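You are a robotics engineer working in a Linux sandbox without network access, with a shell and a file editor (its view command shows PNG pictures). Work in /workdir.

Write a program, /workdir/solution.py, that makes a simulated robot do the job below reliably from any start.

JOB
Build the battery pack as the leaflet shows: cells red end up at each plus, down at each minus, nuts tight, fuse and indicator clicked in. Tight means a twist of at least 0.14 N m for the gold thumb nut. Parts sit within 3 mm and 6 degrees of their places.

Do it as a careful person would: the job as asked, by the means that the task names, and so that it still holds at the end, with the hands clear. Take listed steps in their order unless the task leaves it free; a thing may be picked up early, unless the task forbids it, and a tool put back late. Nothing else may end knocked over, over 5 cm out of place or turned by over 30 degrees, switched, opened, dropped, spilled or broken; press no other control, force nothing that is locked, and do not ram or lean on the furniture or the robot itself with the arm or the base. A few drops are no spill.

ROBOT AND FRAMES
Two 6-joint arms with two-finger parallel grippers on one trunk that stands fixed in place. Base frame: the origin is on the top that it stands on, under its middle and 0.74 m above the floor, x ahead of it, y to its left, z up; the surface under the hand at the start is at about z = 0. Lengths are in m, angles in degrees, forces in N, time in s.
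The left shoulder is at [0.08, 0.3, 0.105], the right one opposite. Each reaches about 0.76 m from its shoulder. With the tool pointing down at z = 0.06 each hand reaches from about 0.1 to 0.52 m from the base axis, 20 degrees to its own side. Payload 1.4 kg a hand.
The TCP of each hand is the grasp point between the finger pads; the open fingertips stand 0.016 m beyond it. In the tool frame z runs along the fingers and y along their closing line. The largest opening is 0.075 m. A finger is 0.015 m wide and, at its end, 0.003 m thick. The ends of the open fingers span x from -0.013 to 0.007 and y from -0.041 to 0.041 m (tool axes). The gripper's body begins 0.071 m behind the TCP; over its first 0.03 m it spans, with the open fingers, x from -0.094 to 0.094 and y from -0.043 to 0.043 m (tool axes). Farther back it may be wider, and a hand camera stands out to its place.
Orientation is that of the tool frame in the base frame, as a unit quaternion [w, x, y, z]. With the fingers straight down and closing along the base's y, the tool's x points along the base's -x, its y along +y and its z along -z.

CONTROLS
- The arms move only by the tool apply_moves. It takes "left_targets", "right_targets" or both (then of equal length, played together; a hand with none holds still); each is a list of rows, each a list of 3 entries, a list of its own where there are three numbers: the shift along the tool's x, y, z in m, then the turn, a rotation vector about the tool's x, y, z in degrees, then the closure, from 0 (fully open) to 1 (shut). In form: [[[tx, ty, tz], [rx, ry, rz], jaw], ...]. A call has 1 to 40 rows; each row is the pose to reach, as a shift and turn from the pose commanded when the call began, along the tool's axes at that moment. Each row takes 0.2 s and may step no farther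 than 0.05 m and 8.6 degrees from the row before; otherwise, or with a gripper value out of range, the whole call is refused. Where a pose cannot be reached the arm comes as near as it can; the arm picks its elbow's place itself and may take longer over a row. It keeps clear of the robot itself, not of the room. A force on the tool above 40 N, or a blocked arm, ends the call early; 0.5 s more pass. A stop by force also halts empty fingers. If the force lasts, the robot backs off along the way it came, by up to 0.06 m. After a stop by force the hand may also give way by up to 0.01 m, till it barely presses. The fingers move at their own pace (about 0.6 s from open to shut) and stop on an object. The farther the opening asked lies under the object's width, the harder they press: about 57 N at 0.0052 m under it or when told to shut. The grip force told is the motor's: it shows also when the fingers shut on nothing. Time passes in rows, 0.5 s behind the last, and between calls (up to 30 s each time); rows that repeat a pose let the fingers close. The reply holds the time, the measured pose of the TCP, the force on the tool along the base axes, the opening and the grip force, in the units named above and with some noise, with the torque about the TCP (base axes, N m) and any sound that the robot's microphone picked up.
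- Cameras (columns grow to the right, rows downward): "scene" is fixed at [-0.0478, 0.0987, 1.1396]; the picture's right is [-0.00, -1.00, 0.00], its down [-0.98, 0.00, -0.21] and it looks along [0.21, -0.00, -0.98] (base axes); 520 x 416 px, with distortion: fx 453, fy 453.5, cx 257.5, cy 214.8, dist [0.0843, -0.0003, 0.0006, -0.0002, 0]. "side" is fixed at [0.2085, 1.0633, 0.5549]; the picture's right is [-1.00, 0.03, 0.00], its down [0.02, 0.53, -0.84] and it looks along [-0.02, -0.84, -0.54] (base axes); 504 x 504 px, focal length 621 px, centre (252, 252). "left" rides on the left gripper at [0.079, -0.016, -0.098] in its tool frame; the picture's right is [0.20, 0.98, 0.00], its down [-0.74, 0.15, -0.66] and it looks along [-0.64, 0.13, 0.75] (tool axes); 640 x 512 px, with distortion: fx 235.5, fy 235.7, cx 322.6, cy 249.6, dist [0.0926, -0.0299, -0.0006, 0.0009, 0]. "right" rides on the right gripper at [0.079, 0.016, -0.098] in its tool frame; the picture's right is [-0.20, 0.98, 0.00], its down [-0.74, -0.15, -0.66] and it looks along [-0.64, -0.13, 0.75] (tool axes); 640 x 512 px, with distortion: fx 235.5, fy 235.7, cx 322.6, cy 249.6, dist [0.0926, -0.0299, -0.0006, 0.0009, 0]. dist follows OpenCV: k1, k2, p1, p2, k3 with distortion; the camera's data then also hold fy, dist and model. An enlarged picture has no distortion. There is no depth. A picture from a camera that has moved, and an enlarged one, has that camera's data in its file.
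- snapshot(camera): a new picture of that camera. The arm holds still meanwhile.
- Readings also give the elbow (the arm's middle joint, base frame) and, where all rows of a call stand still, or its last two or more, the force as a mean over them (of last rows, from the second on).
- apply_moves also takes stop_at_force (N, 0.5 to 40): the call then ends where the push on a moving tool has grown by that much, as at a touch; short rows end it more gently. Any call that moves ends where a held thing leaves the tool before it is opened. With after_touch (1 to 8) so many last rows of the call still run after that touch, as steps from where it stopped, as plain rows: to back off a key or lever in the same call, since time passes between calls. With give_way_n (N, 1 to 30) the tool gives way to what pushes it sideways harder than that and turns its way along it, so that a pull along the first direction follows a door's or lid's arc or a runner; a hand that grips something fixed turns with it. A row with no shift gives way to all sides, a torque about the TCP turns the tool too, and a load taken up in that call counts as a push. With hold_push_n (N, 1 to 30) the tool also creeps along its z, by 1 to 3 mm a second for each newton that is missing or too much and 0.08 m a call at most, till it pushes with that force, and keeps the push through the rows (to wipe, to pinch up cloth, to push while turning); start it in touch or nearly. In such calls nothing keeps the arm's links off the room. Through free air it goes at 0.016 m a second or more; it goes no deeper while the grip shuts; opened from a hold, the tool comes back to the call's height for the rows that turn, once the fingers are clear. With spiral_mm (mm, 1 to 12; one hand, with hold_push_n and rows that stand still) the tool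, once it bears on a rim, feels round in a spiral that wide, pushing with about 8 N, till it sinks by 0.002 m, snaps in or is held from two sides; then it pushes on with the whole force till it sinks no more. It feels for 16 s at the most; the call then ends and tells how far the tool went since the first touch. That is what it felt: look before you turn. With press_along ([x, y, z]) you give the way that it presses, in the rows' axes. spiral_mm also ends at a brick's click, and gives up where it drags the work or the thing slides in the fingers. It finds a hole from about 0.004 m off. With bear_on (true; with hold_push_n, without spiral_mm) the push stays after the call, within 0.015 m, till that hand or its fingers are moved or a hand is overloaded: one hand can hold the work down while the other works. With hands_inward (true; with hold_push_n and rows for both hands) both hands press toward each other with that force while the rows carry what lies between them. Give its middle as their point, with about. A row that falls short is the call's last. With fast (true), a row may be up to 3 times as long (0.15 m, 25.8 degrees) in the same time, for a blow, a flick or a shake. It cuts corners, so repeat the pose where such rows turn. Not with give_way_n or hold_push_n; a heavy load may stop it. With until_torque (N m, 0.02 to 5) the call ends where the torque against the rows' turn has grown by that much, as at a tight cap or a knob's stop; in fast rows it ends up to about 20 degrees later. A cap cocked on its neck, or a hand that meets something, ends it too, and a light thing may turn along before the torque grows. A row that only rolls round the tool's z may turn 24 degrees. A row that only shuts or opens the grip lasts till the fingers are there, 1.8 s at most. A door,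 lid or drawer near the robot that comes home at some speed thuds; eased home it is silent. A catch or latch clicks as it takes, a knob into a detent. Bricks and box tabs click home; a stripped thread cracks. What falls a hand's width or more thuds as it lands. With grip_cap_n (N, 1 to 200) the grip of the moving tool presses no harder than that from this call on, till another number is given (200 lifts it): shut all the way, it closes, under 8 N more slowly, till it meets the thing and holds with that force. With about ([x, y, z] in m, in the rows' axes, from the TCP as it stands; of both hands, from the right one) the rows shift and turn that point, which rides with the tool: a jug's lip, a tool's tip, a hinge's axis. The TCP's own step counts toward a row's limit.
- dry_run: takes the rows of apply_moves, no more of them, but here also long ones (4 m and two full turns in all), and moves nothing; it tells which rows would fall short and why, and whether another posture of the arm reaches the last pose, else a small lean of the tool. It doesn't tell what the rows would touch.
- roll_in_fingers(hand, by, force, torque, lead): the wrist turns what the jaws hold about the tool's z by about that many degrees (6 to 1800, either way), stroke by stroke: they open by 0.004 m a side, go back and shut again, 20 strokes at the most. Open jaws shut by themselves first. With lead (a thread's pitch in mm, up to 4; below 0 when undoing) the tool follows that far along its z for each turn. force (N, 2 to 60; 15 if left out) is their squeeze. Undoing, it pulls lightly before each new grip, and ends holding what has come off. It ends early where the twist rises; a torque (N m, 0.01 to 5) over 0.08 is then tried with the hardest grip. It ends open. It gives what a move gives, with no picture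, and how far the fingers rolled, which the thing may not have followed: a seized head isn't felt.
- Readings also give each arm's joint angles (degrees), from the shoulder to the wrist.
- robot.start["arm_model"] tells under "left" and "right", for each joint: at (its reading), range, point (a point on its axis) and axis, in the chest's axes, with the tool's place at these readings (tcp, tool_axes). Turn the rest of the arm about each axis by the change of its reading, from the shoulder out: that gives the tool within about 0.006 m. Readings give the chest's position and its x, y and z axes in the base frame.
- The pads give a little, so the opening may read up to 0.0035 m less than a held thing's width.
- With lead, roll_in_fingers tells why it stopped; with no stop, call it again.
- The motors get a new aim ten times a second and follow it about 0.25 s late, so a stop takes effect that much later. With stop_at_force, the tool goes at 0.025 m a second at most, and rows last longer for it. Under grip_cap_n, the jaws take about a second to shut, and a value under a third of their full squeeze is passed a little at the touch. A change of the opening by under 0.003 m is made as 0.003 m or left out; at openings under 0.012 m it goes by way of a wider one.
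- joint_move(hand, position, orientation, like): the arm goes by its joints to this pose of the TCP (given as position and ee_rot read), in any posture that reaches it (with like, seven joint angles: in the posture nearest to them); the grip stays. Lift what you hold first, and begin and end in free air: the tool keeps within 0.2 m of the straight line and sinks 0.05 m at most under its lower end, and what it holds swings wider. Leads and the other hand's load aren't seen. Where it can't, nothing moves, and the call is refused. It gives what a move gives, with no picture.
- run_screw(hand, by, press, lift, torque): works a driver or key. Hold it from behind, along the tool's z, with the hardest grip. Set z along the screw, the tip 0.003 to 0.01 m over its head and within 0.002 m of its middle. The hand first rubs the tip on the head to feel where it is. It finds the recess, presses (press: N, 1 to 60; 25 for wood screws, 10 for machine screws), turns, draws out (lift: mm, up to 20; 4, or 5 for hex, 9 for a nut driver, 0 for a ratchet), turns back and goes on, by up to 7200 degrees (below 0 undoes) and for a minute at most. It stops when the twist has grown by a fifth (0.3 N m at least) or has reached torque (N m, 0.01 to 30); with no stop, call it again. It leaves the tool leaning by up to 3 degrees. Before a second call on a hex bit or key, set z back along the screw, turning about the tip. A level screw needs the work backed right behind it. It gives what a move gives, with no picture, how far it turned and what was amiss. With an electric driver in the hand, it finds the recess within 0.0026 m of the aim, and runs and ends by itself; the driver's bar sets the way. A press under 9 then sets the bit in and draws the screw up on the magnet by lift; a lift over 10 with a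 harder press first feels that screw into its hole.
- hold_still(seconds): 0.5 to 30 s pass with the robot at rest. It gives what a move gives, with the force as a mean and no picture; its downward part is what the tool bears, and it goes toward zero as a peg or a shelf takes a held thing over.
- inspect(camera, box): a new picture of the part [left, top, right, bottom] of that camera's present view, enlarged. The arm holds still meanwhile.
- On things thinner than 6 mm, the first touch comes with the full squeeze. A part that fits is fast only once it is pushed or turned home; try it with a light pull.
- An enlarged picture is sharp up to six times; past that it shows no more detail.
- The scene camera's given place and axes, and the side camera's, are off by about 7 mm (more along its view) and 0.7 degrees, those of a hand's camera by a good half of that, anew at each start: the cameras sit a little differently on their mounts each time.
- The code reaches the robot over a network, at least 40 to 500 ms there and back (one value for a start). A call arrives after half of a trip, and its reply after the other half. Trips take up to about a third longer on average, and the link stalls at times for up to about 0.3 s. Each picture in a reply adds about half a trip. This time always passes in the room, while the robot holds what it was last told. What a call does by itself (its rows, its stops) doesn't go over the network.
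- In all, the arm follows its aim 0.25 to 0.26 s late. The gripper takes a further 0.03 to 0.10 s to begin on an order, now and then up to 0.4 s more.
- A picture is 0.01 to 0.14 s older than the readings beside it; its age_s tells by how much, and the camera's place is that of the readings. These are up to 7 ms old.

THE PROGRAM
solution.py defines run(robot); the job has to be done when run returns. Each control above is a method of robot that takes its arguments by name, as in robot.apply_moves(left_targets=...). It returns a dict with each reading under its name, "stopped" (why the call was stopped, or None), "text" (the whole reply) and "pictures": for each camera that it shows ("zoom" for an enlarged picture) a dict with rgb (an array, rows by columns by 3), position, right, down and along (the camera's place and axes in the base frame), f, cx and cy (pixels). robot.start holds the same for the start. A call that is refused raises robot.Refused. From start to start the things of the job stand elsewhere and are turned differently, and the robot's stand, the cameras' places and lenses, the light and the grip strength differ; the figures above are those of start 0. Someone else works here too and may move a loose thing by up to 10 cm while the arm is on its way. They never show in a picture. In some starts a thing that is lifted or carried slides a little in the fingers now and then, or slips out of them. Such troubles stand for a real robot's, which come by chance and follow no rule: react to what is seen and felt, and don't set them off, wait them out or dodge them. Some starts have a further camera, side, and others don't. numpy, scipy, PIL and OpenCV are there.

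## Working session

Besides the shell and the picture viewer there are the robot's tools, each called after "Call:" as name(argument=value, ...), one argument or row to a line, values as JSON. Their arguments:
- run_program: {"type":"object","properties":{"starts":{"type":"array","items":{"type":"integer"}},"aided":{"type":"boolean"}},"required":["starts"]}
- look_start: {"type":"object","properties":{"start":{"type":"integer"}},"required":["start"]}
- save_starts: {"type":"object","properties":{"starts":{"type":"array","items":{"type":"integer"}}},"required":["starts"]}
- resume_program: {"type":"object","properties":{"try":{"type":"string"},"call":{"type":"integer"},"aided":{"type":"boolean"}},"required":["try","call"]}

Start 0 reads:
t: 0.0
left_position: [0.3978, 0.2957, 0.1154]
left_ee_rot: [-0.005, 0.0, 1.0, -0.003]
left_force: [-0.7, -0.1, 0.1]
left_torque: [-0.04, -0.02, 0.0]
left_gripper_width: 0.0751
left_grip_force: 0.1
left_joint angles: [0.5, 25.3, 0.0, 75.9, 79.5, 89.6, 0.5]
left_elbow: [0.193, 0.299, 0.344]
right_position: [0.3984, -0.2956, 0.1204]
right_ee_rot: [-0.011, 0.003, 1.0, 0.003]
right_force: [0.1, -0.4, 0.0]
right_torque: [-0.04, 0.04, -0.04]
right_gripper_width: 0.0751
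right_grip_force: 0.0
right_joint angles: [0.5, 26.1, 0.0, 73.7, 81.5, 89.7, 0.7]
right_elbow: [0.196, -0.299, 0.3419]
chest position: [0.0001, 0.0001, 0.105]
chest axes: [[1.0, 0.0, 0.0], [0.0, 1.0, 0.0], [0.0, 0.0, 1.0]]
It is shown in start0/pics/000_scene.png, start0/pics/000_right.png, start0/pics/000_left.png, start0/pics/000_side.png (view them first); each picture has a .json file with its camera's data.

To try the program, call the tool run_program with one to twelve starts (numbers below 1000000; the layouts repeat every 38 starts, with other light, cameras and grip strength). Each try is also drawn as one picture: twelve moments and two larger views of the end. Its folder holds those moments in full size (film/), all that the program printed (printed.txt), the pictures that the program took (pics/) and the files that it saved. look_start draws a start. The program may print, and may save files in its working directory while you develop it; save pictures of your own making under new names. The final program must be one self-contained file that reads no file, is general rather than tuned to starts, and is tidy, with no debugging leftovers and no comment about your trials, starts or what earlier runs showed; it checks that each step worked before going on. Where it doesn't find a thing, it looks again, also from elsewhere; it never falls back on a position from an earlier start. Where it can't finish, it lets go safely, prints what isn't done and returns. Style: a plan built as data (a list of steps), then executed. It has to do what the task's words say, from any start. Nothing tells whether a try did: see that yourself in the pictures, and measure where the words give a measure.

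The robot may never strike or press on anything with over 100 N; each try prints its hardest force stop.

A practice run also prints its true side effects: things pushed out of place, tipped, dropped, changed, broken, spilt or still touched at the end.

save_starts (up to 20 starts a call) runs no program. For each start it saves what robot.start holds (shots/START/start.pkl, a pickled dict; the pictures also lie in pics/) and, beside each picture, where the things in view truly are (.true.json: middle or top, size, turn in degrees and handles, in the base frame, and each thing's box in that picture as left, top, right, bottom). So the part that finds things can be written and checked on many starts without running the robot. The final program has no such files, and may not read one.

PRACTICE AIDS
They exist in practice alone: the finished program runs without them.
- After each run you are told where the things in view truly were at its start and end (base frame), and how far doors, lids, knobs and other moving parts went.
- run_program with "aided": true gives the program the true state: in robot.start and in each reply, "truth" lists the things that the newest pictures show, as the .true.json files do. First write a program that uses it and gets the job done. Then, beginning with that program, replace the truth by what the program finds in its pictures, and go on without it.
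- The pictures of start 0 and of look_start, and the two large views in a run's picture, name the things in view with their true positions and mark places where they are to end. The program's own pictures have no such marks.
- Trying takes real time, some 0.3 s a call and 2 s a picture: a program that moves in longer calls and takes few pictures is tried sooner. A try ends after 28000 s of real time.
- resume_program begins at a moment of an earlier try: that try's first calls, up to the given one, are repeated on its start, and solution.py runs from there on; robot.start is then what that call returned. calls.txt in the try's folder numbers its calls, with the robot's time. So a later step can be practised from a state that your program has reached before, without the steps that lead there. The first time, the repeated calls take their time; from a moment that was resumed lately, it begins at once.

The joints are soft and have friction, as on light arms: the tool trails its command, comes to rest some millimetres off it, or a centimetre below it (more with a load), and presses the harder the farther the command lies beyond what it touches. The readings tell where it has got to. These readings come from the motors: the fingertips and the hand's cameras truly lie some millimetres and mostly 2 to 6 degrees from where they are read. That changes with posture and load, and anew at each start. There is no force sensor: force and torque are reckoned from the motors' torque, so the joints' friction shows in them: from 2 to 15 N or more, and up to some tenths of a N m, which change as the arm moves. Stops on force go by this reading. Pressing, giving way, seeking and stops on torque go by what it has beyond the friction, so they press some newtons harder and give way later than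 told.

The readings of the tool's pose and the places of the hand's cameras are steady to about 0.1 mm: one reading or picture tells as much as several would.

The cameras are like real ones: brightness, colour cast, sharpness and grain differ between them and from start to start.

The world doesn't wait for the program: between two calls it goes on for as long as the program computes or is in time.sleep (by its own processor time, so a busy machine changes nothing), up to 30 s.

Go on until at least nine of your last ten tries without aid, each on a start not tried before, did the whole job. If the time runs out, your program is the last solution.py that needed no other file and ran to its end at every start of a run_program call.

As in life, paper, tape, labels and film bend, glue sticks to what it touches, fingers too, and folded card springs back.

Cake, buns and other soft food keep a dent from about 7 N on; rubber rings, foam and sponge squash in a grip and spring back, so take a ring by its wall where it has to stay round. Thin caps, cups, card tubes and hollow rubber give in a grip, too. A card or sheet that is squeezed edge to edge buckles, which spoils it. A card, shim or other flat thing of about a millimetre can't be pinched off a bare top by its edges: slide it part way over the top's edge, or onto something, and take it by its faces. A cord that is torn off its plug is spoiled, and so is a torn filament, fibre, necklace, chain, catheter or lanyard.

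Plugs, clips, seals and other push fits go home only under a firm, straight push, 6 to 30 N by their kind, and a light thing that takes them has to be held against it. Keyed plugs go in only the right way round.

```bash
cd /workdir; ls -laR . | head -50; cat start0/pics/*.json; nproc; free -g; python3 -V
```

```text
.:
total 16
drwxr-xr-x  4 agent agent 4096 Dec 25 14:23 .
drwxr-xr-x 22 root  root  4096 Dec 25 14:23 ..
drwxr-xr-x  2 agent agent 4096 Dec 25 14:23 pics
drwxr-xr-x  3 agent agent 4096 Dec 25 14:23 start0

./pics:
total 8
drwxr-xr-x 2 agent agent 4096 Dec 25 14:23 .
drwxr-xr-x 4 agent agent 4096 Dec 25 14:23 ..

./start0:
total 12
drwxr-xr-x 3 agent agent 4096 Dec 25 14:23 .
drwxr-xr-x 4 agent agent 4096 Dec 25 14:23 ..
drwxr-xr-x 2 agent agent 4096 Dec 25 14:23 pics

./start0/pics:
total 1488
drwxr-xr-x 2 agent agent   4096 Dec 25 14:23 .
drwxr-xr-x 3 agent agent   4096 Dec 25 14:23 ..
-rw-r--r-- 1 agent agent    275 Jan  1  1970 000_left.json
-rw-r--r-- 1 agent agent 422286 Jan  1  1970 000_left.png
-rw-r--r-- 1 agent agent    279 Jan  1  1970 000_right.json
-rw-r--r-- 1 agent agent 395896 Jan  1  1970 000_right.png
-rw-r--r-- 1 agent agent    275 Jan  1  1970 000_scene.json
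-rw-r--r-- 1 agent agent 282866 Jan  1  1970 000_scene.png
-rw-r--r-- 1 agent agent    196 Jan  1  1970 000_side.json
-rw-r--r-- 1 agent agent 386217 Jan  1  1970 000_side.png
{"position": [0.32, 0.2804, 0.214], "right": [-0.2016, 0.9795, -0.0056], "down": [0.7456, 0.1571, 0.6476], "along": [0.6352, 0.1265, -0.7619], "f": 235.5, "cx": 322.6, "cy": 249.6, "fy": 235.7, "dist": [0.0926, -0.0299, -0.0006, 0.0009, 0], "model": "radial", "age_s": 0.023}{"position": [0.3212, -0.2791, 0.2206], "right": [0.2081, 0.9781, -0.0005], "down": [0.7522, -0.1596, 0.6392], "along": [0.6252, -0.1333, -0.769], "f": 235.5, "cx": 322.6, "cy": 249.6, "fy": 235.7, "dist": [0.0926, -0.0299, -0.0006, 0.0009, 0], "model": "radial", "age_s": 0.048}{"position": [-0.0478, 0.0987, 1.1396], "right": [-0.0031, -1.0, 0.0], "down": [-0.9771, 0.003, -0.2127], "along": [0.2127, -0.0006, -0.9771], "f": 453.0, "cx": 257.5, "cy": 214.8, "fy": 453.5, "dist": [0.0843, -0.0003, 0.0006, -0.0002, 0], "model": "radial", "age_s": 0.059}{"position": [0.2085, 1.0633, 0.5549], "right": [-0.9996, 0.0284, 0.0], "down": [0.0152, 0.5348, -0.8448], "along": [-0.024, -0.8445, -0.535], "f": 621.1, "cx": 252.0, "cy": 252.0, "age_s": 0.047}2
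               total        used        free      shared  buff/cache   available
Mem:               3           0           3           0           0           3
Swap:              0           0           0
Python 3.13.15
```

View /workdir/start0/pics/000_scene.png

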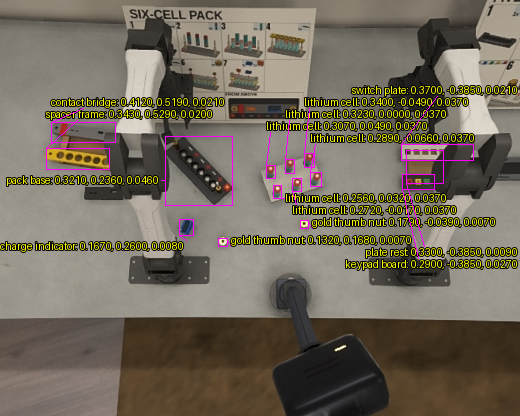

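View /workdir/start0/pics/000_right.png

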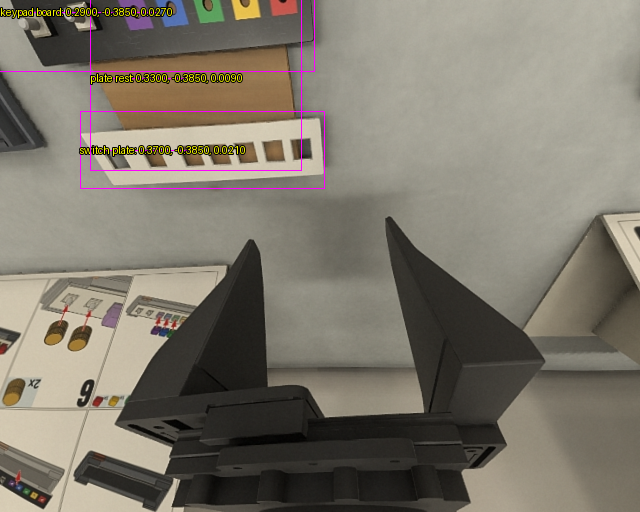

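View /workdir/start0/pics/000_left.png

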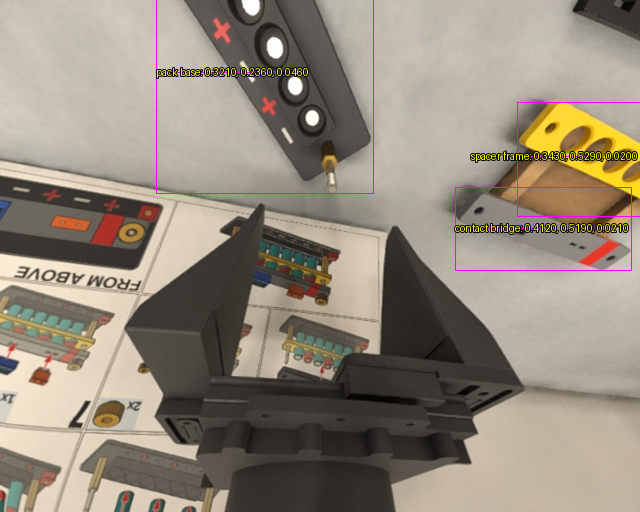

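View /workdir/start0/pics/000_side.png

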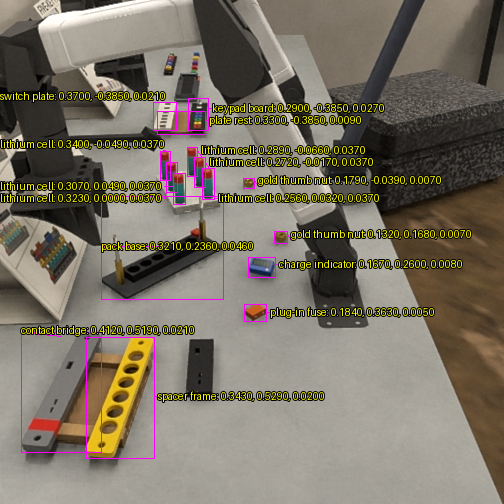

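Call:
save_starts(
  starts=[0,1,2,3,4,5,6,7,8,9,10,11,12,13,14,15,16,17,18,19],
)

```text
shots/0: start.pkl, pics/000_scene.true.json, pics/000_right.true.json, pics/000_left.true.json, pics/000_side.true.json
shots/1: start.pkl, pics/000_scene.true.json, pics/000_right.true.json, pics/000_left.true.json, pics/000_side.true.json
shots/2: start.pkl, pics/000_scene.true.json, pics/000_right.true.json, pics/000_left.true.json, pics/000_side.true.json
shots/3: start.pkl, pics/000_scene.true.json, pics/000_right.true.json, pics/000_left.true.json, pics/000_side.true.json
shots/4: start.pkl, pics/000_scene.true.json, pics/000_right.true.json, pics/000_left.true.json, pics/000_side.true.json
shots/5: start.pkl, pics/000_scene.true.json, pics/000_right.true.json, pics/000_left.true.json, pics/000_side.true.json
shots/6: start.pkl, pics/000_scene.true.json, pics/000_right.true.json, pics/000_left.true.json, pics/000_side.true.json
shots/7: start.pkl, pics/000_scene.true.json, pics/000_right.true.json, pics/000_left.true.json, pics/000_side.true.json
shots/8: start.pkl, pics/000_scene.true.json, pics/000_right.true.json, pics/000_left.true.json, pics/000_side.true.json
shots/9: start.pkl, pics/000_scene.true.json, pics/000_right.true.json, pics/000_left.true.json, pics/000_side.true.json
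shots/10: start.pkl, pics/000_scene.true.json, pics/000_right.true.json, pics/000_left.true.json, pics/000_side.true.json
shots/11: start.pkl, pics/000_scene.true.json, pics/000_right.true.json, pics/000_left.true.json, pics/000_side.true.json
shots/12: start.pkl, pics/000_scene.true.json, pics/000_right.true.json, pics/000_left.true.json, pics/000_side.true.json
shots/13: start.pkl, pics/000_scene.true.json, pics/000_right.true.json, pics/000_left.true.json, pics/000_side.true.json
shots/14: start.pkl, pics/000_scene.true.json, pics/000_right.true.json, pics/000_left.true.json, pics/000_side.true.json
shots/15: start.pkl, pics/000_scene.true.json, pics/000_right.true.json, pics/000_left.true.json, pics/000_side.true.json
shots/16: start.pkl, pics/000_scene.true.json, pics/000_right.true.json, pics/000_left.true.json, pics/000_side.true.json
shots/17: start.pkl, pics/000_scene.true.json, pics/000_right.true.json, pics/000_left.true.json, pics/000_side.true.json
shots/18: start.pkl, pics/000_scene.true.json, pics/000_right.true.json, pics/000_left.true.json, pics/000_side.true.json
shots/19: start.pkl, pics/000_scene.true.json, pics/000_right.true.json, pics/000_left.true.json, pics/000_side.true.json
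```

Call:
look_start(
  start=1,
)

```text
t: 0.0
left_position: [0.3964, 0.2959, 0.115]
left_ee_rot: [-0.009, -0.001, 1.0, -0.002]
left_force: [-1.0, 0.0, -0.4]
left_torque: [0.01, 0.0, -0.03]
left_gripper_width: 0.075
left_grip_force: 0.1
left_joint angles: [0.5, 25.2, 0.0, 76.1, 79.7, 89.7, 0.6]
left_elbow: [0.1928, 0.299, 0.3439]
right_position: [0.3977, -0.2964, 0.1203]
right_ee_rot: [-0.013, 0.0, 1.0, 0.003]
right_force: [0.0, 0.0, 0.3]
right_torque: [0.02, 0.01, -0.01]
right_gripper_width: 0.075
right_grip_force: 0.1
right_joint angles: [0.4, 26.2, 0.0, 73.6, 81.8, 89.6, 0.4]
right_elbow: [0.197, -0.2991, 0.3418]
chest position: [0.0001, 0.0, 0.1051]
chest axes: [[1.0, 0.0, 0.0], [0.0, 1.0, 0.0], [0.0, 0.0, 1.0]]
pictures: runs/002_start1/pics/000_scene.png, runs/002_start1/pics/000_right.png, runs/002_start1/pics/000_left.png, runs/002_start1/pics/000_side.png
```

```bash
cd /workdir; ls -R shots/0; for f in shots/0/pics/*.true.json; do echo $f; cat $f; echo; done; python3 -c "
import pickle
d=pickle.load(open('shots/0/start.pkl','rb'))
for k,v in d.items():
    if k=='pictures':
        for c,p in v.items(): print(c,{a:(b if a!='rgb' else b.shape) for a,b in p.items()})
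    else: print(k,repr(v))
"
```

```text
shots/0:
pics
start.pkl

shots/0/pics:
000_left.json
000_left.png
000_left.true.json
000_right.json
000_right.png
000_right.true.json
000_scene.json
000_scene.png
000_scene.true.json
000_side.json
000_side.png
000_side.true.json
shots/0/pics/000_left.true.json
{"time_s": 0.0, "things": [{"name": "pack base", "centre": [0.321, 0.236, 0.046], "size": [0.196, 0.068, 0.092], "yaw": 44.0, "tilt": 0, "foot_top_z": [0.0, 0.092], "box": [156, -43, 373, 193]}, {"name": "lithium cell", "centre": [0.256, 0.032, 0.037], "size": [0.018, 0.018, 0.065], "yaw": -71.0, "tilt": 0, "foot_top_z": [0.004, 0.069]}, {"name": "lithium cell", "centre": [0.272, -0.017, 0.037], "size": [0.018, 0.018, 0.065], "yaw": -71.0, "tilt": 0, "foot_top_z": [0.004, 0.069]}, {"name": "lithium cell", "centre": [0.289, -0.066, 0.037], "size": [0.018, 0.018, 0.065], "yaw": -71.0, "tilt": 0, "foot_top_z": [0.004, 0.069]}, {"name": "lithium cell", "centre": [0.307, 0.049, 0.037], "size": [0.018, 0.018, 0.065], "yaw": -71.0, "tilt": 0, "foot_top_z": [0.004, 0.069]}, {"name": "lithium cell", "centre": [0.323, 0.0, 0.037], "size": [0.018, 0.018, 0.065], "yaw": -71.0, "tilt": 0, "foot_top_z": [0.004, 0.069]}, {"name": "lithium cell", "centre": [0.34, -0.049, 0.037], "size": [0.018, 0.018, 0.065], "yaw": -71.0, "tilt": 0, "foot_top_z": [0.004, 0.069]}, {"name": "spacer frame", "centre": [0.343, 0.529, 0.02], "size": [0.184, 0.03, 0.008], "yaw": -98.0, "tilt": 0, "foot_top_z": [0.016, 0.024], "box": [517, 102, 685, 216]}, {"name": "contact bridge", "centre": [0.412, 0.519, 0.021], "size": [0.184, 0.03, 0.01], "yaw": -98.0, "tilt": 0, "foot_top_z": [0.016, 0.026], "box": [455, 187, 631, 270]}, {"name": "gold thumb nut", "centre": [0.132, 0.168, 0.007], "size": [0.021, 0.021, 0.013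], "yaw": 106.0, "tilt": 0, "foot_top_z": [0.0, 0.013]}, {"name": "gold thumb nut", "centre": [0.179, -0.039, 0.007], "size": [0.021, 0.021, 0.013], "yaw": 81.0, "tilt": 0, "foot_top_z": [0.0, 0.013]}, {"name": "plug-in fuse", "centre": [0.184, 0.363, 0.005], "size": [0.026, 0.01, 0.024], "yaw": -141.0, "tilt": 88, "foot_top_z": [-0.001, 0.01]}, {"name": "charge indicator", "centre": [0.167, 0.26, 0.008], "size": [0.036, 0.022, 0.02], "yaw": 158.0, "tilt": 23, "foot_top_z": [-0.006, 0.021]}, {"name": "switch plate", "centre": [0.37, -0.385, 0.021], "size": [0.18, 0.04, 0.005], "yaw": -90.0, "tilt": 0, "foot_top_z": [0.018, 0.023]}, {"name": "plate rest", "centre": [0.33, -0.385, 0.009], "size": [0.14, 0.11, 0.018], "yaw": -90.0, "tilt": 0, "foot_top_z": [0.0, 0.018]}, {"name": "keypad board", "centre": [0.29, -0.385, 0.027], "size": [0.18, 0.04, 0.018], "yaw": -90.0, "tilt": 0, "foot_top_z": [0.018, 0.036]}]}
shots/0/pics/000_right.true.json
{"time_s": 0.0, "things": [{"name": "pack base", "centre": [0.321, 0.236, 0.046], "size": [0.196, 0.068, 0.092], "yaw": 44.0, "tilt": 0, "foot_top_z": [0.0, 0.092]}, {"name": "lithium cell", "centre": [0.256, 0.032, 0.037], "size": [0.018, 0.018, 0.065], "yaw": -71.0, "tilt": 0, "foot_top_z": [0.004, 0.069]}, {"name": "lithium cell", "centre": [0.272, -0.017, 0.037], "size": [0.018, 0.018, 0.065], "yaw": -71.0, "tilt": 0, "foot_top_z": [0.004, 0.069]}, {"name": "lithium cell", "centre": [0.289, -0.066, 0.037], "size": [0.018, 0.018, 0.065], "yaw": -71.0, "tilt": 0, "foot_top_z": [0.004, 0.069]}, {"name": "lithium cell", "centre": [0.307, 0.049, 0.037], "size": [0.018, 0.018, 0.065], "yaw": -71.0, "tilt": 0, "foot_top_z": [0.004, 0.069]}, {"name": "lithium cell", "centre": [0.323, 0.0, 0.037], "size": [0.018, 0.018, 0.065], "yaw": -71.0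, "tilt": 0, "foot_top_z": [0.004, 0.069]}, {"name": "lithium cell", "centre": [0.34, -0.049, 0.037], "size": [0.018, 0.018, 0.065], "yaw": -71.0, "tilt": 0, "foot_top_z": [0.004, 0.069]}, {"name": "spacer frame", "centre": [0.343, 0.529, 0.02], "size": [0.184, 0.03, 0.008], "yaw": -98.0, "tilt": 0, "foot_top_z": [0.016, 0.024]}, {"name": "contact bridge", "centre": [0.412, 0.519, 0.021], "size": [0.184, 0.03, 0.01], "yaw": -98.0, "tilt": 0, "foot_top_z": [0.016, 0.026]}, {"name": "gold thumb nut", "centre": [0.132, 0.168, 0.007], "size": [0.021, 0.021, 0.013], "yaw": 106.0, "tilt": 0, "foot_top_z": [0.0, 0.013]}, {"name": "gold thumb nut", "centre": [0.179, -0.039, 0.007], "size": [0.021, 0.021, 0.013], "yaw": 81.0, "tilt": 0, "foot_top_z": [0.0, 0.013]}, {"name": "plug-in fuse", "centre": [0.184, 0.363, 0.005], "size": [0.026, 0.01, 0.024], "yaw": -141.0, "tilt": 88, "foot_top_z": [-0.001, 0.01]}, {"name": "charge indicator", "centre": [0.167, 0.26, 0.008], "size": [0.036, 0.022, 0.02], "yaw": 158.0, "tilt": 23, "foot_top_z": [-0.006, 0.021]}, {"name": "switch plate", "centre": [0.37, -0.385, 0.021], "size": [0.18, 0.04, 0.005], "yaw": -90.0, "tilt": 0, "foot_top_z": [0.018, 0.023], "box": [80, 111, 324, 188]}, {"name": "plate rest", "centre": [0.33, -0.385, 0.009], "size": [0.14, 0.11, 0.018], "yaw": -90.0, "tilt": 0, "foot_top_z": [0.0, 0.018], "box": [90, -9, 301, 170]}, {"name": "keypad board", "centre": [0.29, -0.385, 0.027], "size": [0.18, 0.04, 0.018], "yaw": -90.0, "tilt": 0, "foot_top_z": [0.018, 0.036], "box": [-3, -43, 314, 71]}]}
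shots/0/pics/000_scene.true.json
{"time_s": 0.0, "things": [{"name": "pack base", "centre": [0.321, 0.236, 0.046], "size": [0.196, 0.068, 0.092], "yaw": 44.0, "tilt": 0, "foot_top_z": [0.0, 0.092], "box": [165, 136, 232, 205]}, {"name": "lithium cell", "centre": [0.256, 0.032, 0.037], "size": [0.018, 0.018, 0.065], "yaw": -71.0, "tilt": 0, "foot_top_z": [0.004, 0.069], "box": [273, 185, 281, 198]}, {"name": "lithium cell", "centre": [0.272, -0.017, 0.037], "size": [0.018, 0.018, 0.065], "yaw": -71.0, "tilt": 0, "foot_top_z": [0.004, 0.069], "box": [292, 178, 301, 191]}, {"name": "lithium cell", "centre": [0.289, -0.066, 0.037], "size": [0.018, 0.018, 0.065], "yaw": -71.0, "tilt": 0, "foot_top_z": [0.004, 0.069], "box": [310, 172, 321, 186]}, {"name": "lithium cell", "centre": [0.307, 0.049, 0.037], "size": [0.018, 0.018, 0.065], "yaw": -71.0, "tilt": 0, "foot_top_z": [0.004, 0.069], "box": [266, 165, 275, 178]}, {"name": "lithium cell", "centre": [0.323, 0.0, 0.037], "size": [0.018, 0.018, 0.065], "yaw": -71.0, "tilt": 0, "foot_top_z": [0.004, 0.069], "box": [285, 159, 294, 173]}, {"name": "lithium cell", "centre": [0.34, -0.049, 0.037], "size": [0.018, 0.018, 0.065], "yaw": -71.0, "tilt": 0, "foot_top_z": [0.004, 0.069], "box": [304, 153, 314, 167]}, {"name": "spacer frame", "centre": [0.343, 0.529, 0.02], "size": [0.184, 0.03, 0.008], "yaw": -98.0, "tilt": 0, "foot_top_z": [0.016, 0.024], "box": [46, 148, 109, 169]}, {"name": "contact bridge", "centre": [0.412, 0.519, 0.021], "size": [0.184, 0.03, 0.01], "yaw": -98.0, "tilt": 0, "foot_top_z": [0.016, 0.026], "box": [51, 122, 115, 142]}, {"name": "gold thumb nut", "centre": [0.132, 0.168, 0.007], "size": [0.021, 0.021, 0.013], "yaw": 106.0, "tilt": 0, "foot_top_z": [0.0, 0.013], "box": [218, 238, 227, 246]}, {"name": "gold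 thumb nut", "centre": [0.179, -0.039, 0.007], "size": [0.021, 0.021, 0.013], "yaw": 81.0, "tilt": 0, "foot_top_z": [0.0, 0.013], "box": [300, 220, 308, 228]}, {"name": "plug-in fuse", "centre": [0.184, 0.363, 0.005], "size": [0.026, 0.01, 0.024], "yaw": -141.0, "tilt": 88, "foot_top_z": [-0.001, 0.01]}, {"name": "charge indicator", "centre": [0.167, 0.26, 0.008], "size": [0.036, 0.022, 0.02], "yaw": 158.0, "tilt": 23, "foot_top_z": [-0.006, 0.021], "box": [179, 219, 193, 235]}, {"name": "switch plate", "centre": [0.37, -0.385, 0.021], "size": [0.18, 0.04, 0.005], "yaw": -90.0, "tilt": 0, "foot_top_z": [0.018, 0.023], "box": [401, 144, 473, 160]}, {"name": "plate rest", "centre": [0.33, -0.385, 0.009], "size": [0.14, 0.11, 0.018], "yaw": -90.0, "tilt": 0, "foot_top_z": [0.0, 0.018], "box": [406, 150, 443, 183]}, {"name": "keypad board", "centre": [0.29, -0.385, 0.027], "size": [0.18, 0.04, 0.018], "yaw": -90.0, "tilt": 0, "foot_top_z": [0.018, 0.036], "box": [402, 174, 434, 189]}]}
shots/0/pics/000_side.true.json
{"time_s": 0.0, "things": [{"name": "pack base", "centre": [0.321, 0.236, 0.046], "size": [0.196, 0.068, 0.092], "yaw": 44.0, "tilt": 0, "foot_top_z": [0.0, 0.092], "box": [101, 196, 223, 299]}, {"name": "lithium cell", "centre": [0.256, 0.032, 0.037], "size": [0.018, 0.018, 0.065], "yaw": -71.0, "tilt": 0, "foot_top_z": [0.004, 0.069], "box": [202, 168, 214, 199]}, {"name": "lithium cell", "centre": [0.272, -0.017, 0.037], "size": [0.018, 0.018, 0.065], "yaw": -71.0, "tilt": 0, "foot_top_z": [0.004, 0.069], "box": [194, 157, 205, 187]}, {"name": "lithium cell", "centre": [0.289, -0.066, 0.037], "size": [0.018, 0.018, 0.065], "yaw": -71.0, "tilt": 0, "foot_top_z": [0.004, 0.069], "box": [187, 147, 197, 176]}, {"name": "lithium cell", "centre": [0.307, 0.049, 0.037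], "size": [0.018, 0.018, 0.065], "yaw": -71.0, "tilt": 0, "foot_top_z": [0.004, 0.069], "box": [173, 173, 185, 204]}, {"name": "lithium cell", "centre": [0.323, 0.0, 0.037], "size": [0.018, 0.018, 0.065], "yaw": -71.0, "tilt": 0, "foot_top_z": [0.004, 0.069], "box": [166, 162, 177, 192]}, {"name": "lithium cell", "centre": [0.34, -0.049, 0.037], "size": [0.018, 0.018, 0.065], "yaw": -71.0, "tilt": 0, "foot_top_z": [0.004, 0.069], "box": [160, 151, 170, 180]}, {"name": "spacer frame", "centre": [0.343, 0.529, 0.02], "size": [0.184, 0.03, 0.008], "yaw": -98.0, "tilt": 0, "foot_top_z": [0.016, 0.024], "box": [86, 337, 154, 458]}, {"name": "contact bridge", "centre": [0.412, 0.519, 0.021], "size": [0.184, 0.03, 0.01], "yaw": -98.0, "tilt": 0, "foot_top_z": [0.016, 0.026], "box": [21, 332, 101, 452]}, {"name": "gold thumb nut", "centre": [0.132, 0.168, 0.007], "size": [0.021, 0.021, 0.013], "yaw": 106.0, "tilt": 0, "foot_top_z": [0.0, 0.013], "box": [274, 231, 287, 243]}, {"name": "gold thumb nut", "centre": [0.179, -0.039, 0.007], "size": [0.021, 0.021, 0.013], "yaw": 81.0, "tilt": 0, "foot_top_z": [0.0, 0.013], "box": [243, 178, 254, 188]}, {"name": "plug-in fuse", "centre": [0.184, 0.363, 0.005], "size": [0.026, 0.01, 0.024], "yaw": -141.0, "tilt": 88, "foot_top_z": [-0.001, 0.01], "box": [244, 304, 266, 321]}, {"name": "charge indicator", "centre": [0.167, 0.26, 0.008], "size": [0.036, 0.022, 0.02], "yaw": 158.0, "tilt": 23, "foot_top_z": [-0.006, 0.021], "box": [248, 257, 275, 277]}, {"name": "switch plate", "centre": [0.37, -0.385, 0.021], "size": [0.18, 0.04, 0.005], "yaw": -90.0, "tilt": 0, "foot_top_z": [0.018, 0.023], "box": [153, 102, 176, 130]}, {"name": "plate rest", "centre": [0.33, -0.385, 0.009], "size": [0.14, 0.11, 0.018], "yaw": -90.0, "tilt": 0, "foot_top_z":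 [0.0, 0.018], "box": [157, 111, 205, 134]}, {"name": "keypad board", "centre": [0.29, -0.385, 0.027], "size": [0.18, 0.04, 0.018], "yaw": -90.0, "tilt": 0, "foot_top_z": [0.018, 0.036], "box": [188, 98, 208, 130]}]}
stopped None
text 't: 0.0\nleft_position: [0.3978, 0.2957, 0.1154]\nleft_ee_rot: [-0.005, 0.0, 1.0, -0.003]\nleft_force: [-0.7, -0.1, 0.1]\nleft_torque: [-0.04, -0.02, 0.0]\nleft_gripper_width: 0.0751\nleft_grip_force: 0.1\nleft_joint angles: [0.5, 25.3, 0.0, 75.9, 79.5, 89.6, 0.5]\nleft_elbow: [0.193, 0.299, 0.344]\nright_position: [0.3984, -0.2956, 0.1204]\nright_ee_rot: [-0.011, 0.003, 1.0, 0.003]\nright_force: [0.1, -0.4, 0.0]\nright_torque: [-0.04, 0.04, -0.04]\nright_gripper_width: 0.0751\nright_grip_force: 0.0\nright_joint angles: [0.5, 26.1, 0.0, 73.7, 81.5, 89.7, 0.7]\nright_elbow: [0.196, -0.299, 0.3419]\nchest position: [0.0001, 0.0001, 0.105]\nchest axes: [[1.0, 0.0, 0.0], [0.0, 1.0, 0.0], [0.0, 0.0, 1.0]]'
t 0.0
left_position [0.3978, 0.2957, 0.1154]
left_ee_rot [-0.005, 0.0, 1.0, -0.003]
left_force [-0.7, -0.1, 0.1]
left_torque [-0.04, -0.02, 0.0]
left_gripper_width 0.0751
left_grip_force 0.1
left_joint angles [0.5, 25.3, 0.0, 75.9, 79.5, 89.6, 0.5]
left_elbow [0.193, 0.299, 0.344]
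right_position [0.3984, -0.2956, 0.1204]
right_ee_rot [-0.011, 0.003, 1.0, 0.003]
right_force [0.1, -0.4, 0.0]
right_torque [-0.04, 0.04, -0.04]
right_gripper_width 0.0751
right_grip_force 0.0
right_joint angles [0.5, 26.1, 0.0, 73.7, 81.5, 89.7, 0.7]
right_elbow [0.196, -0.299, 0.3419]
chest position [0.0001, 0.0001, 0.105]
chest axes [[1.0, 0.0, 0.0], [0.0, 1.0, 0.0], [0.0, 0.0, 1.0]]
scene {'position': array([-0.0478,  0.0987,  1.1396]), 'right': array([-0.0031, -1.    ,  0.    ]), 'down': array([-0.9771,  0.003 , -0.2127]), 'along': array([ 2.127e-01, -6.000e-04, -9.771e-01]), 'f': 453.0, 'cx': 257.5, 'cy': 214.8, 'fy': 453.5, 'dist': array([ 0.0843, -0.0003,  0.0006, -0.0002,  0.    ]), 'model': 'radial', 'age_s': 0.059, 'rgb': (416, 520, 3)}
right {'position': array([ 0.3212, -0.2791,  0.2206]), 'right': array([ 2.081e-01,  9.781e-01, -5.000e-04]), 'down': array([ 0.7522, -0.1596,  0.6392]), 'along': array([ 0.6252, -0.1333, -0.769 ]), 'f': 235.5, 'cx': 322.6, 'cy': 249.6, 'fy': 235.7, 'dist': array([ 0.0926, -0.0299, -0.0006,  0.0009,  0.    ]), 'model': 'radial', 'age_s': 0.048, 'rgb': (512, 640, 3)}
left {'position': array([0.32  , 0.2804, 0.214 ]), 'right': array([-0.2016,  0.9795, -0.0056]), 'down': array([0.7456, 0.1571, 0.6476]), 'along': array([ 0.6352,  0.1265, -0.7619]), 'f': 235.5, 'cx': 322.6, 'cy': 249.6, 'fy': 235.7, 'dist': array([ 0.0926, -0.0299, -0.0006,  0.0009,  0.    ]), 'model': 'radial', 'age_s': 0.023, 'rgb': (512, 640, 3)}
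side {'position': array([0.2085, 1.0633, 0.5549]), 'right': array([-0.9996,  0.0284,  0.    ]), 'down': array([ 0.0152,  0.5348, -0.8448]), 'along': array([-0.024 , -0.8445, -0.535 ]), 'f': 621.1, 'cx': 252.0, 'cy': 252.0, 'age_s': 0.047, 'rgb': (504, 504, 3)}
arm_model {'left': {'at': [0.5, 25.26, 0.0, 75.91, 79.46, 89.64, 0.47], 'range': [[-148.0, 173.0], [-88.0, 118.0], [0.0, 0.0], [2.0, 175.0], [-88.0, 88.0], [2.0, 178.0], [-118.0, 118.0]], 'point': [[0.06, 0.3, -0.0409], [0.08, 0.2998, 0.0], [0.08, 0.2998, 0.0], [0.1927, 0.2988, 0.2388], [0.4446, 0.2966, 0.2502], [0.4833, 0.2963, 0.1757], [0.4434, 0.2965, 0.1409]], 'axis': [[0.0, 0.0, -1.0], [0.0087, 1.0, 0.0], [0.0, 0.0, 0.0], [0.0087, 1.0, 0.0], [0.0087, 1.0, 0.0], [0.9999, -0.0087, -0.0111], [0.0111, 0.0062, 0.9999]], 'slides': [False, False, False, False, False, False, False], 'tcp': [0.398, 0.2957, 0.0104], 'tool_axes': [[-0.9999, 0.0006, 0.0111], [0.0005, 1.0, -0.0062], [-0.0111, -0.0062, -0.9999]]}, 'right': {'at': [0.46, 26.13, 0.0, 73.66, 81.52, 89.67, 0.71], 'range': [[-148.0, 173.0], [-88.0, 118.0], [0.0, 0.0], [2.0, 175.0], [-88.0, 88.0], [2.0, 178.0], [-118.0, 118.0]], 'point': [[0.06, -0.3, -0.0409], [0.08, -0.2998, 0.0], [0.08, -0.2998, 0.0], [0.1963, -0.2989, 0.237], [0.4479, -0.2969, 0.2545], [0.4857, -0.2966, 0.1796], [0.4454, -0.2967, 0.1452]], 'axis': [[0.0, 0.0, 1.0], [-0.008, 1.0, 0.0], [0.0, 0.0, 0.0], [-0.008, 1.0, 0.0], [-0.008, 1.0, 0.0], [-0.9997, -0.008, 0.0229], [-0.023, 0.0056, -0.9997]], 'slides': [False, False, False, False, False, False, False], 'tcp': [0.3984, -0.2958, 0.0153], 'tool_axes': [[-0.9997, 0.0044, 0.023], [0.0045, 1.0, 0.0055], [-0.023, 0.0056, -0.9997]]}}
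```

View /workdir/runs/002_start1/pics/000_scene.png

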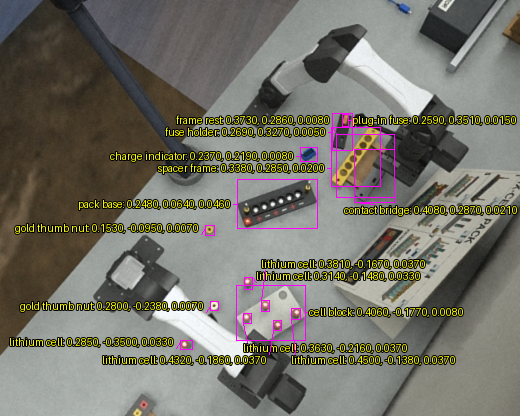

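Call:
save_starts(
  starts=[20,21,22,23,24,25,26,27,28,29,30,31,32,33,34,35,36,37,38,39],
)

```text
shots/20: start.pkl, pics/000_scene.true.json, pics/000_right.true.json, pics/000_left.true.json, pics/000_side.true.json
shots/21: start.pkl, pics/000_scene.true.json, pics/000_right.true.json, pics/000_left.true.json, pics/000_side.true.json
shots/22: start.pkl, pics/000_scene.true.json, pics/000_right.true.json, pics/000_left.true.json, pics/000_side.true.json
shots/23: start.pkl, pics/000_scene.true.json, pics/000_right.true.json, pics/000_left.true.json, pics/000_side.true.json
shots/24: start.pkl, pics/000_scene.true.json, pics/000_right.true.json, pics/000_left.true.json, pics/000_side.true.json
shots/25: start.pkl, pics/000_scene.true.json, pics/000_right.true.json, pics/000_left.true.json, pics/000_side.true.json
shots/26: start.pkl, pics/000_scene.true.json, pics/000_right.true.json, pics/000_left.true.json, pics/000_side.true.json
shots/27: start.pkl, pics/000_scene.true.json, pics/000_right.true.json, pics/000_left.true.json, pics/000_side.true.json
shots/28: start.pkl, pics/000_scene.true.json, pics/000_right.true.json, pics/000_left.true.json, pics/000_side.true.json
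shots/29: start.pkl, pics/000_scene.true.json, pics/000_right.true.json, pics/000_left.true.json, pics/000_side.true.json
shots/30: start.pkl, pics/000_scene.true.json, pics/000_right.true.json, pics/000_left.true.json, pics/000_side.true.json
shots/31: start.pkl, pics/000_scene.true.json, pics/000_right.true.json, pics/000_left.true.json, pics/000_side.true.json
shots/32: start.pkl, pics/000_scene.true.json, pics/000_right.true.json, pics/000_left.true.json, pics/000_side.true.json
shots/33: start.pkl, pics/000_scene.true.json, pics/000_right.true.json, pics/000_left.true.json, pics/000_side.true.json
shots/34: start.pkl, pics/000_scene.true.json, pics/000_right.true.json, pics/000_left.true.json, pics/000_side.true.json
shots/35: start.pkl, pics/000_scene.true.json, pics/000_right.true.json, pics/000_left.true.json, pics/000_side.true.json
shots/36: start.pkl, pics/000_scene.true.json, pics/000_right.true.json, pics/000_left.true.json, pics/000_side.true.json
shots/37: start.pkl, pics/000_scene.true.json, pics/000_right.true.json, pics/000_left.true.json, pics/000_side.true.json
shots/38: start.pkl, pics/000_scene.true.json, pics/000_right.true.json, pics/000_left.true.json, pics/000_side.true.json
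shots/39: start.pkl, pics/000_scene.true.json, pics/000_right.true.json, pics/000_left.true.json, pics/000_side.true.json
```

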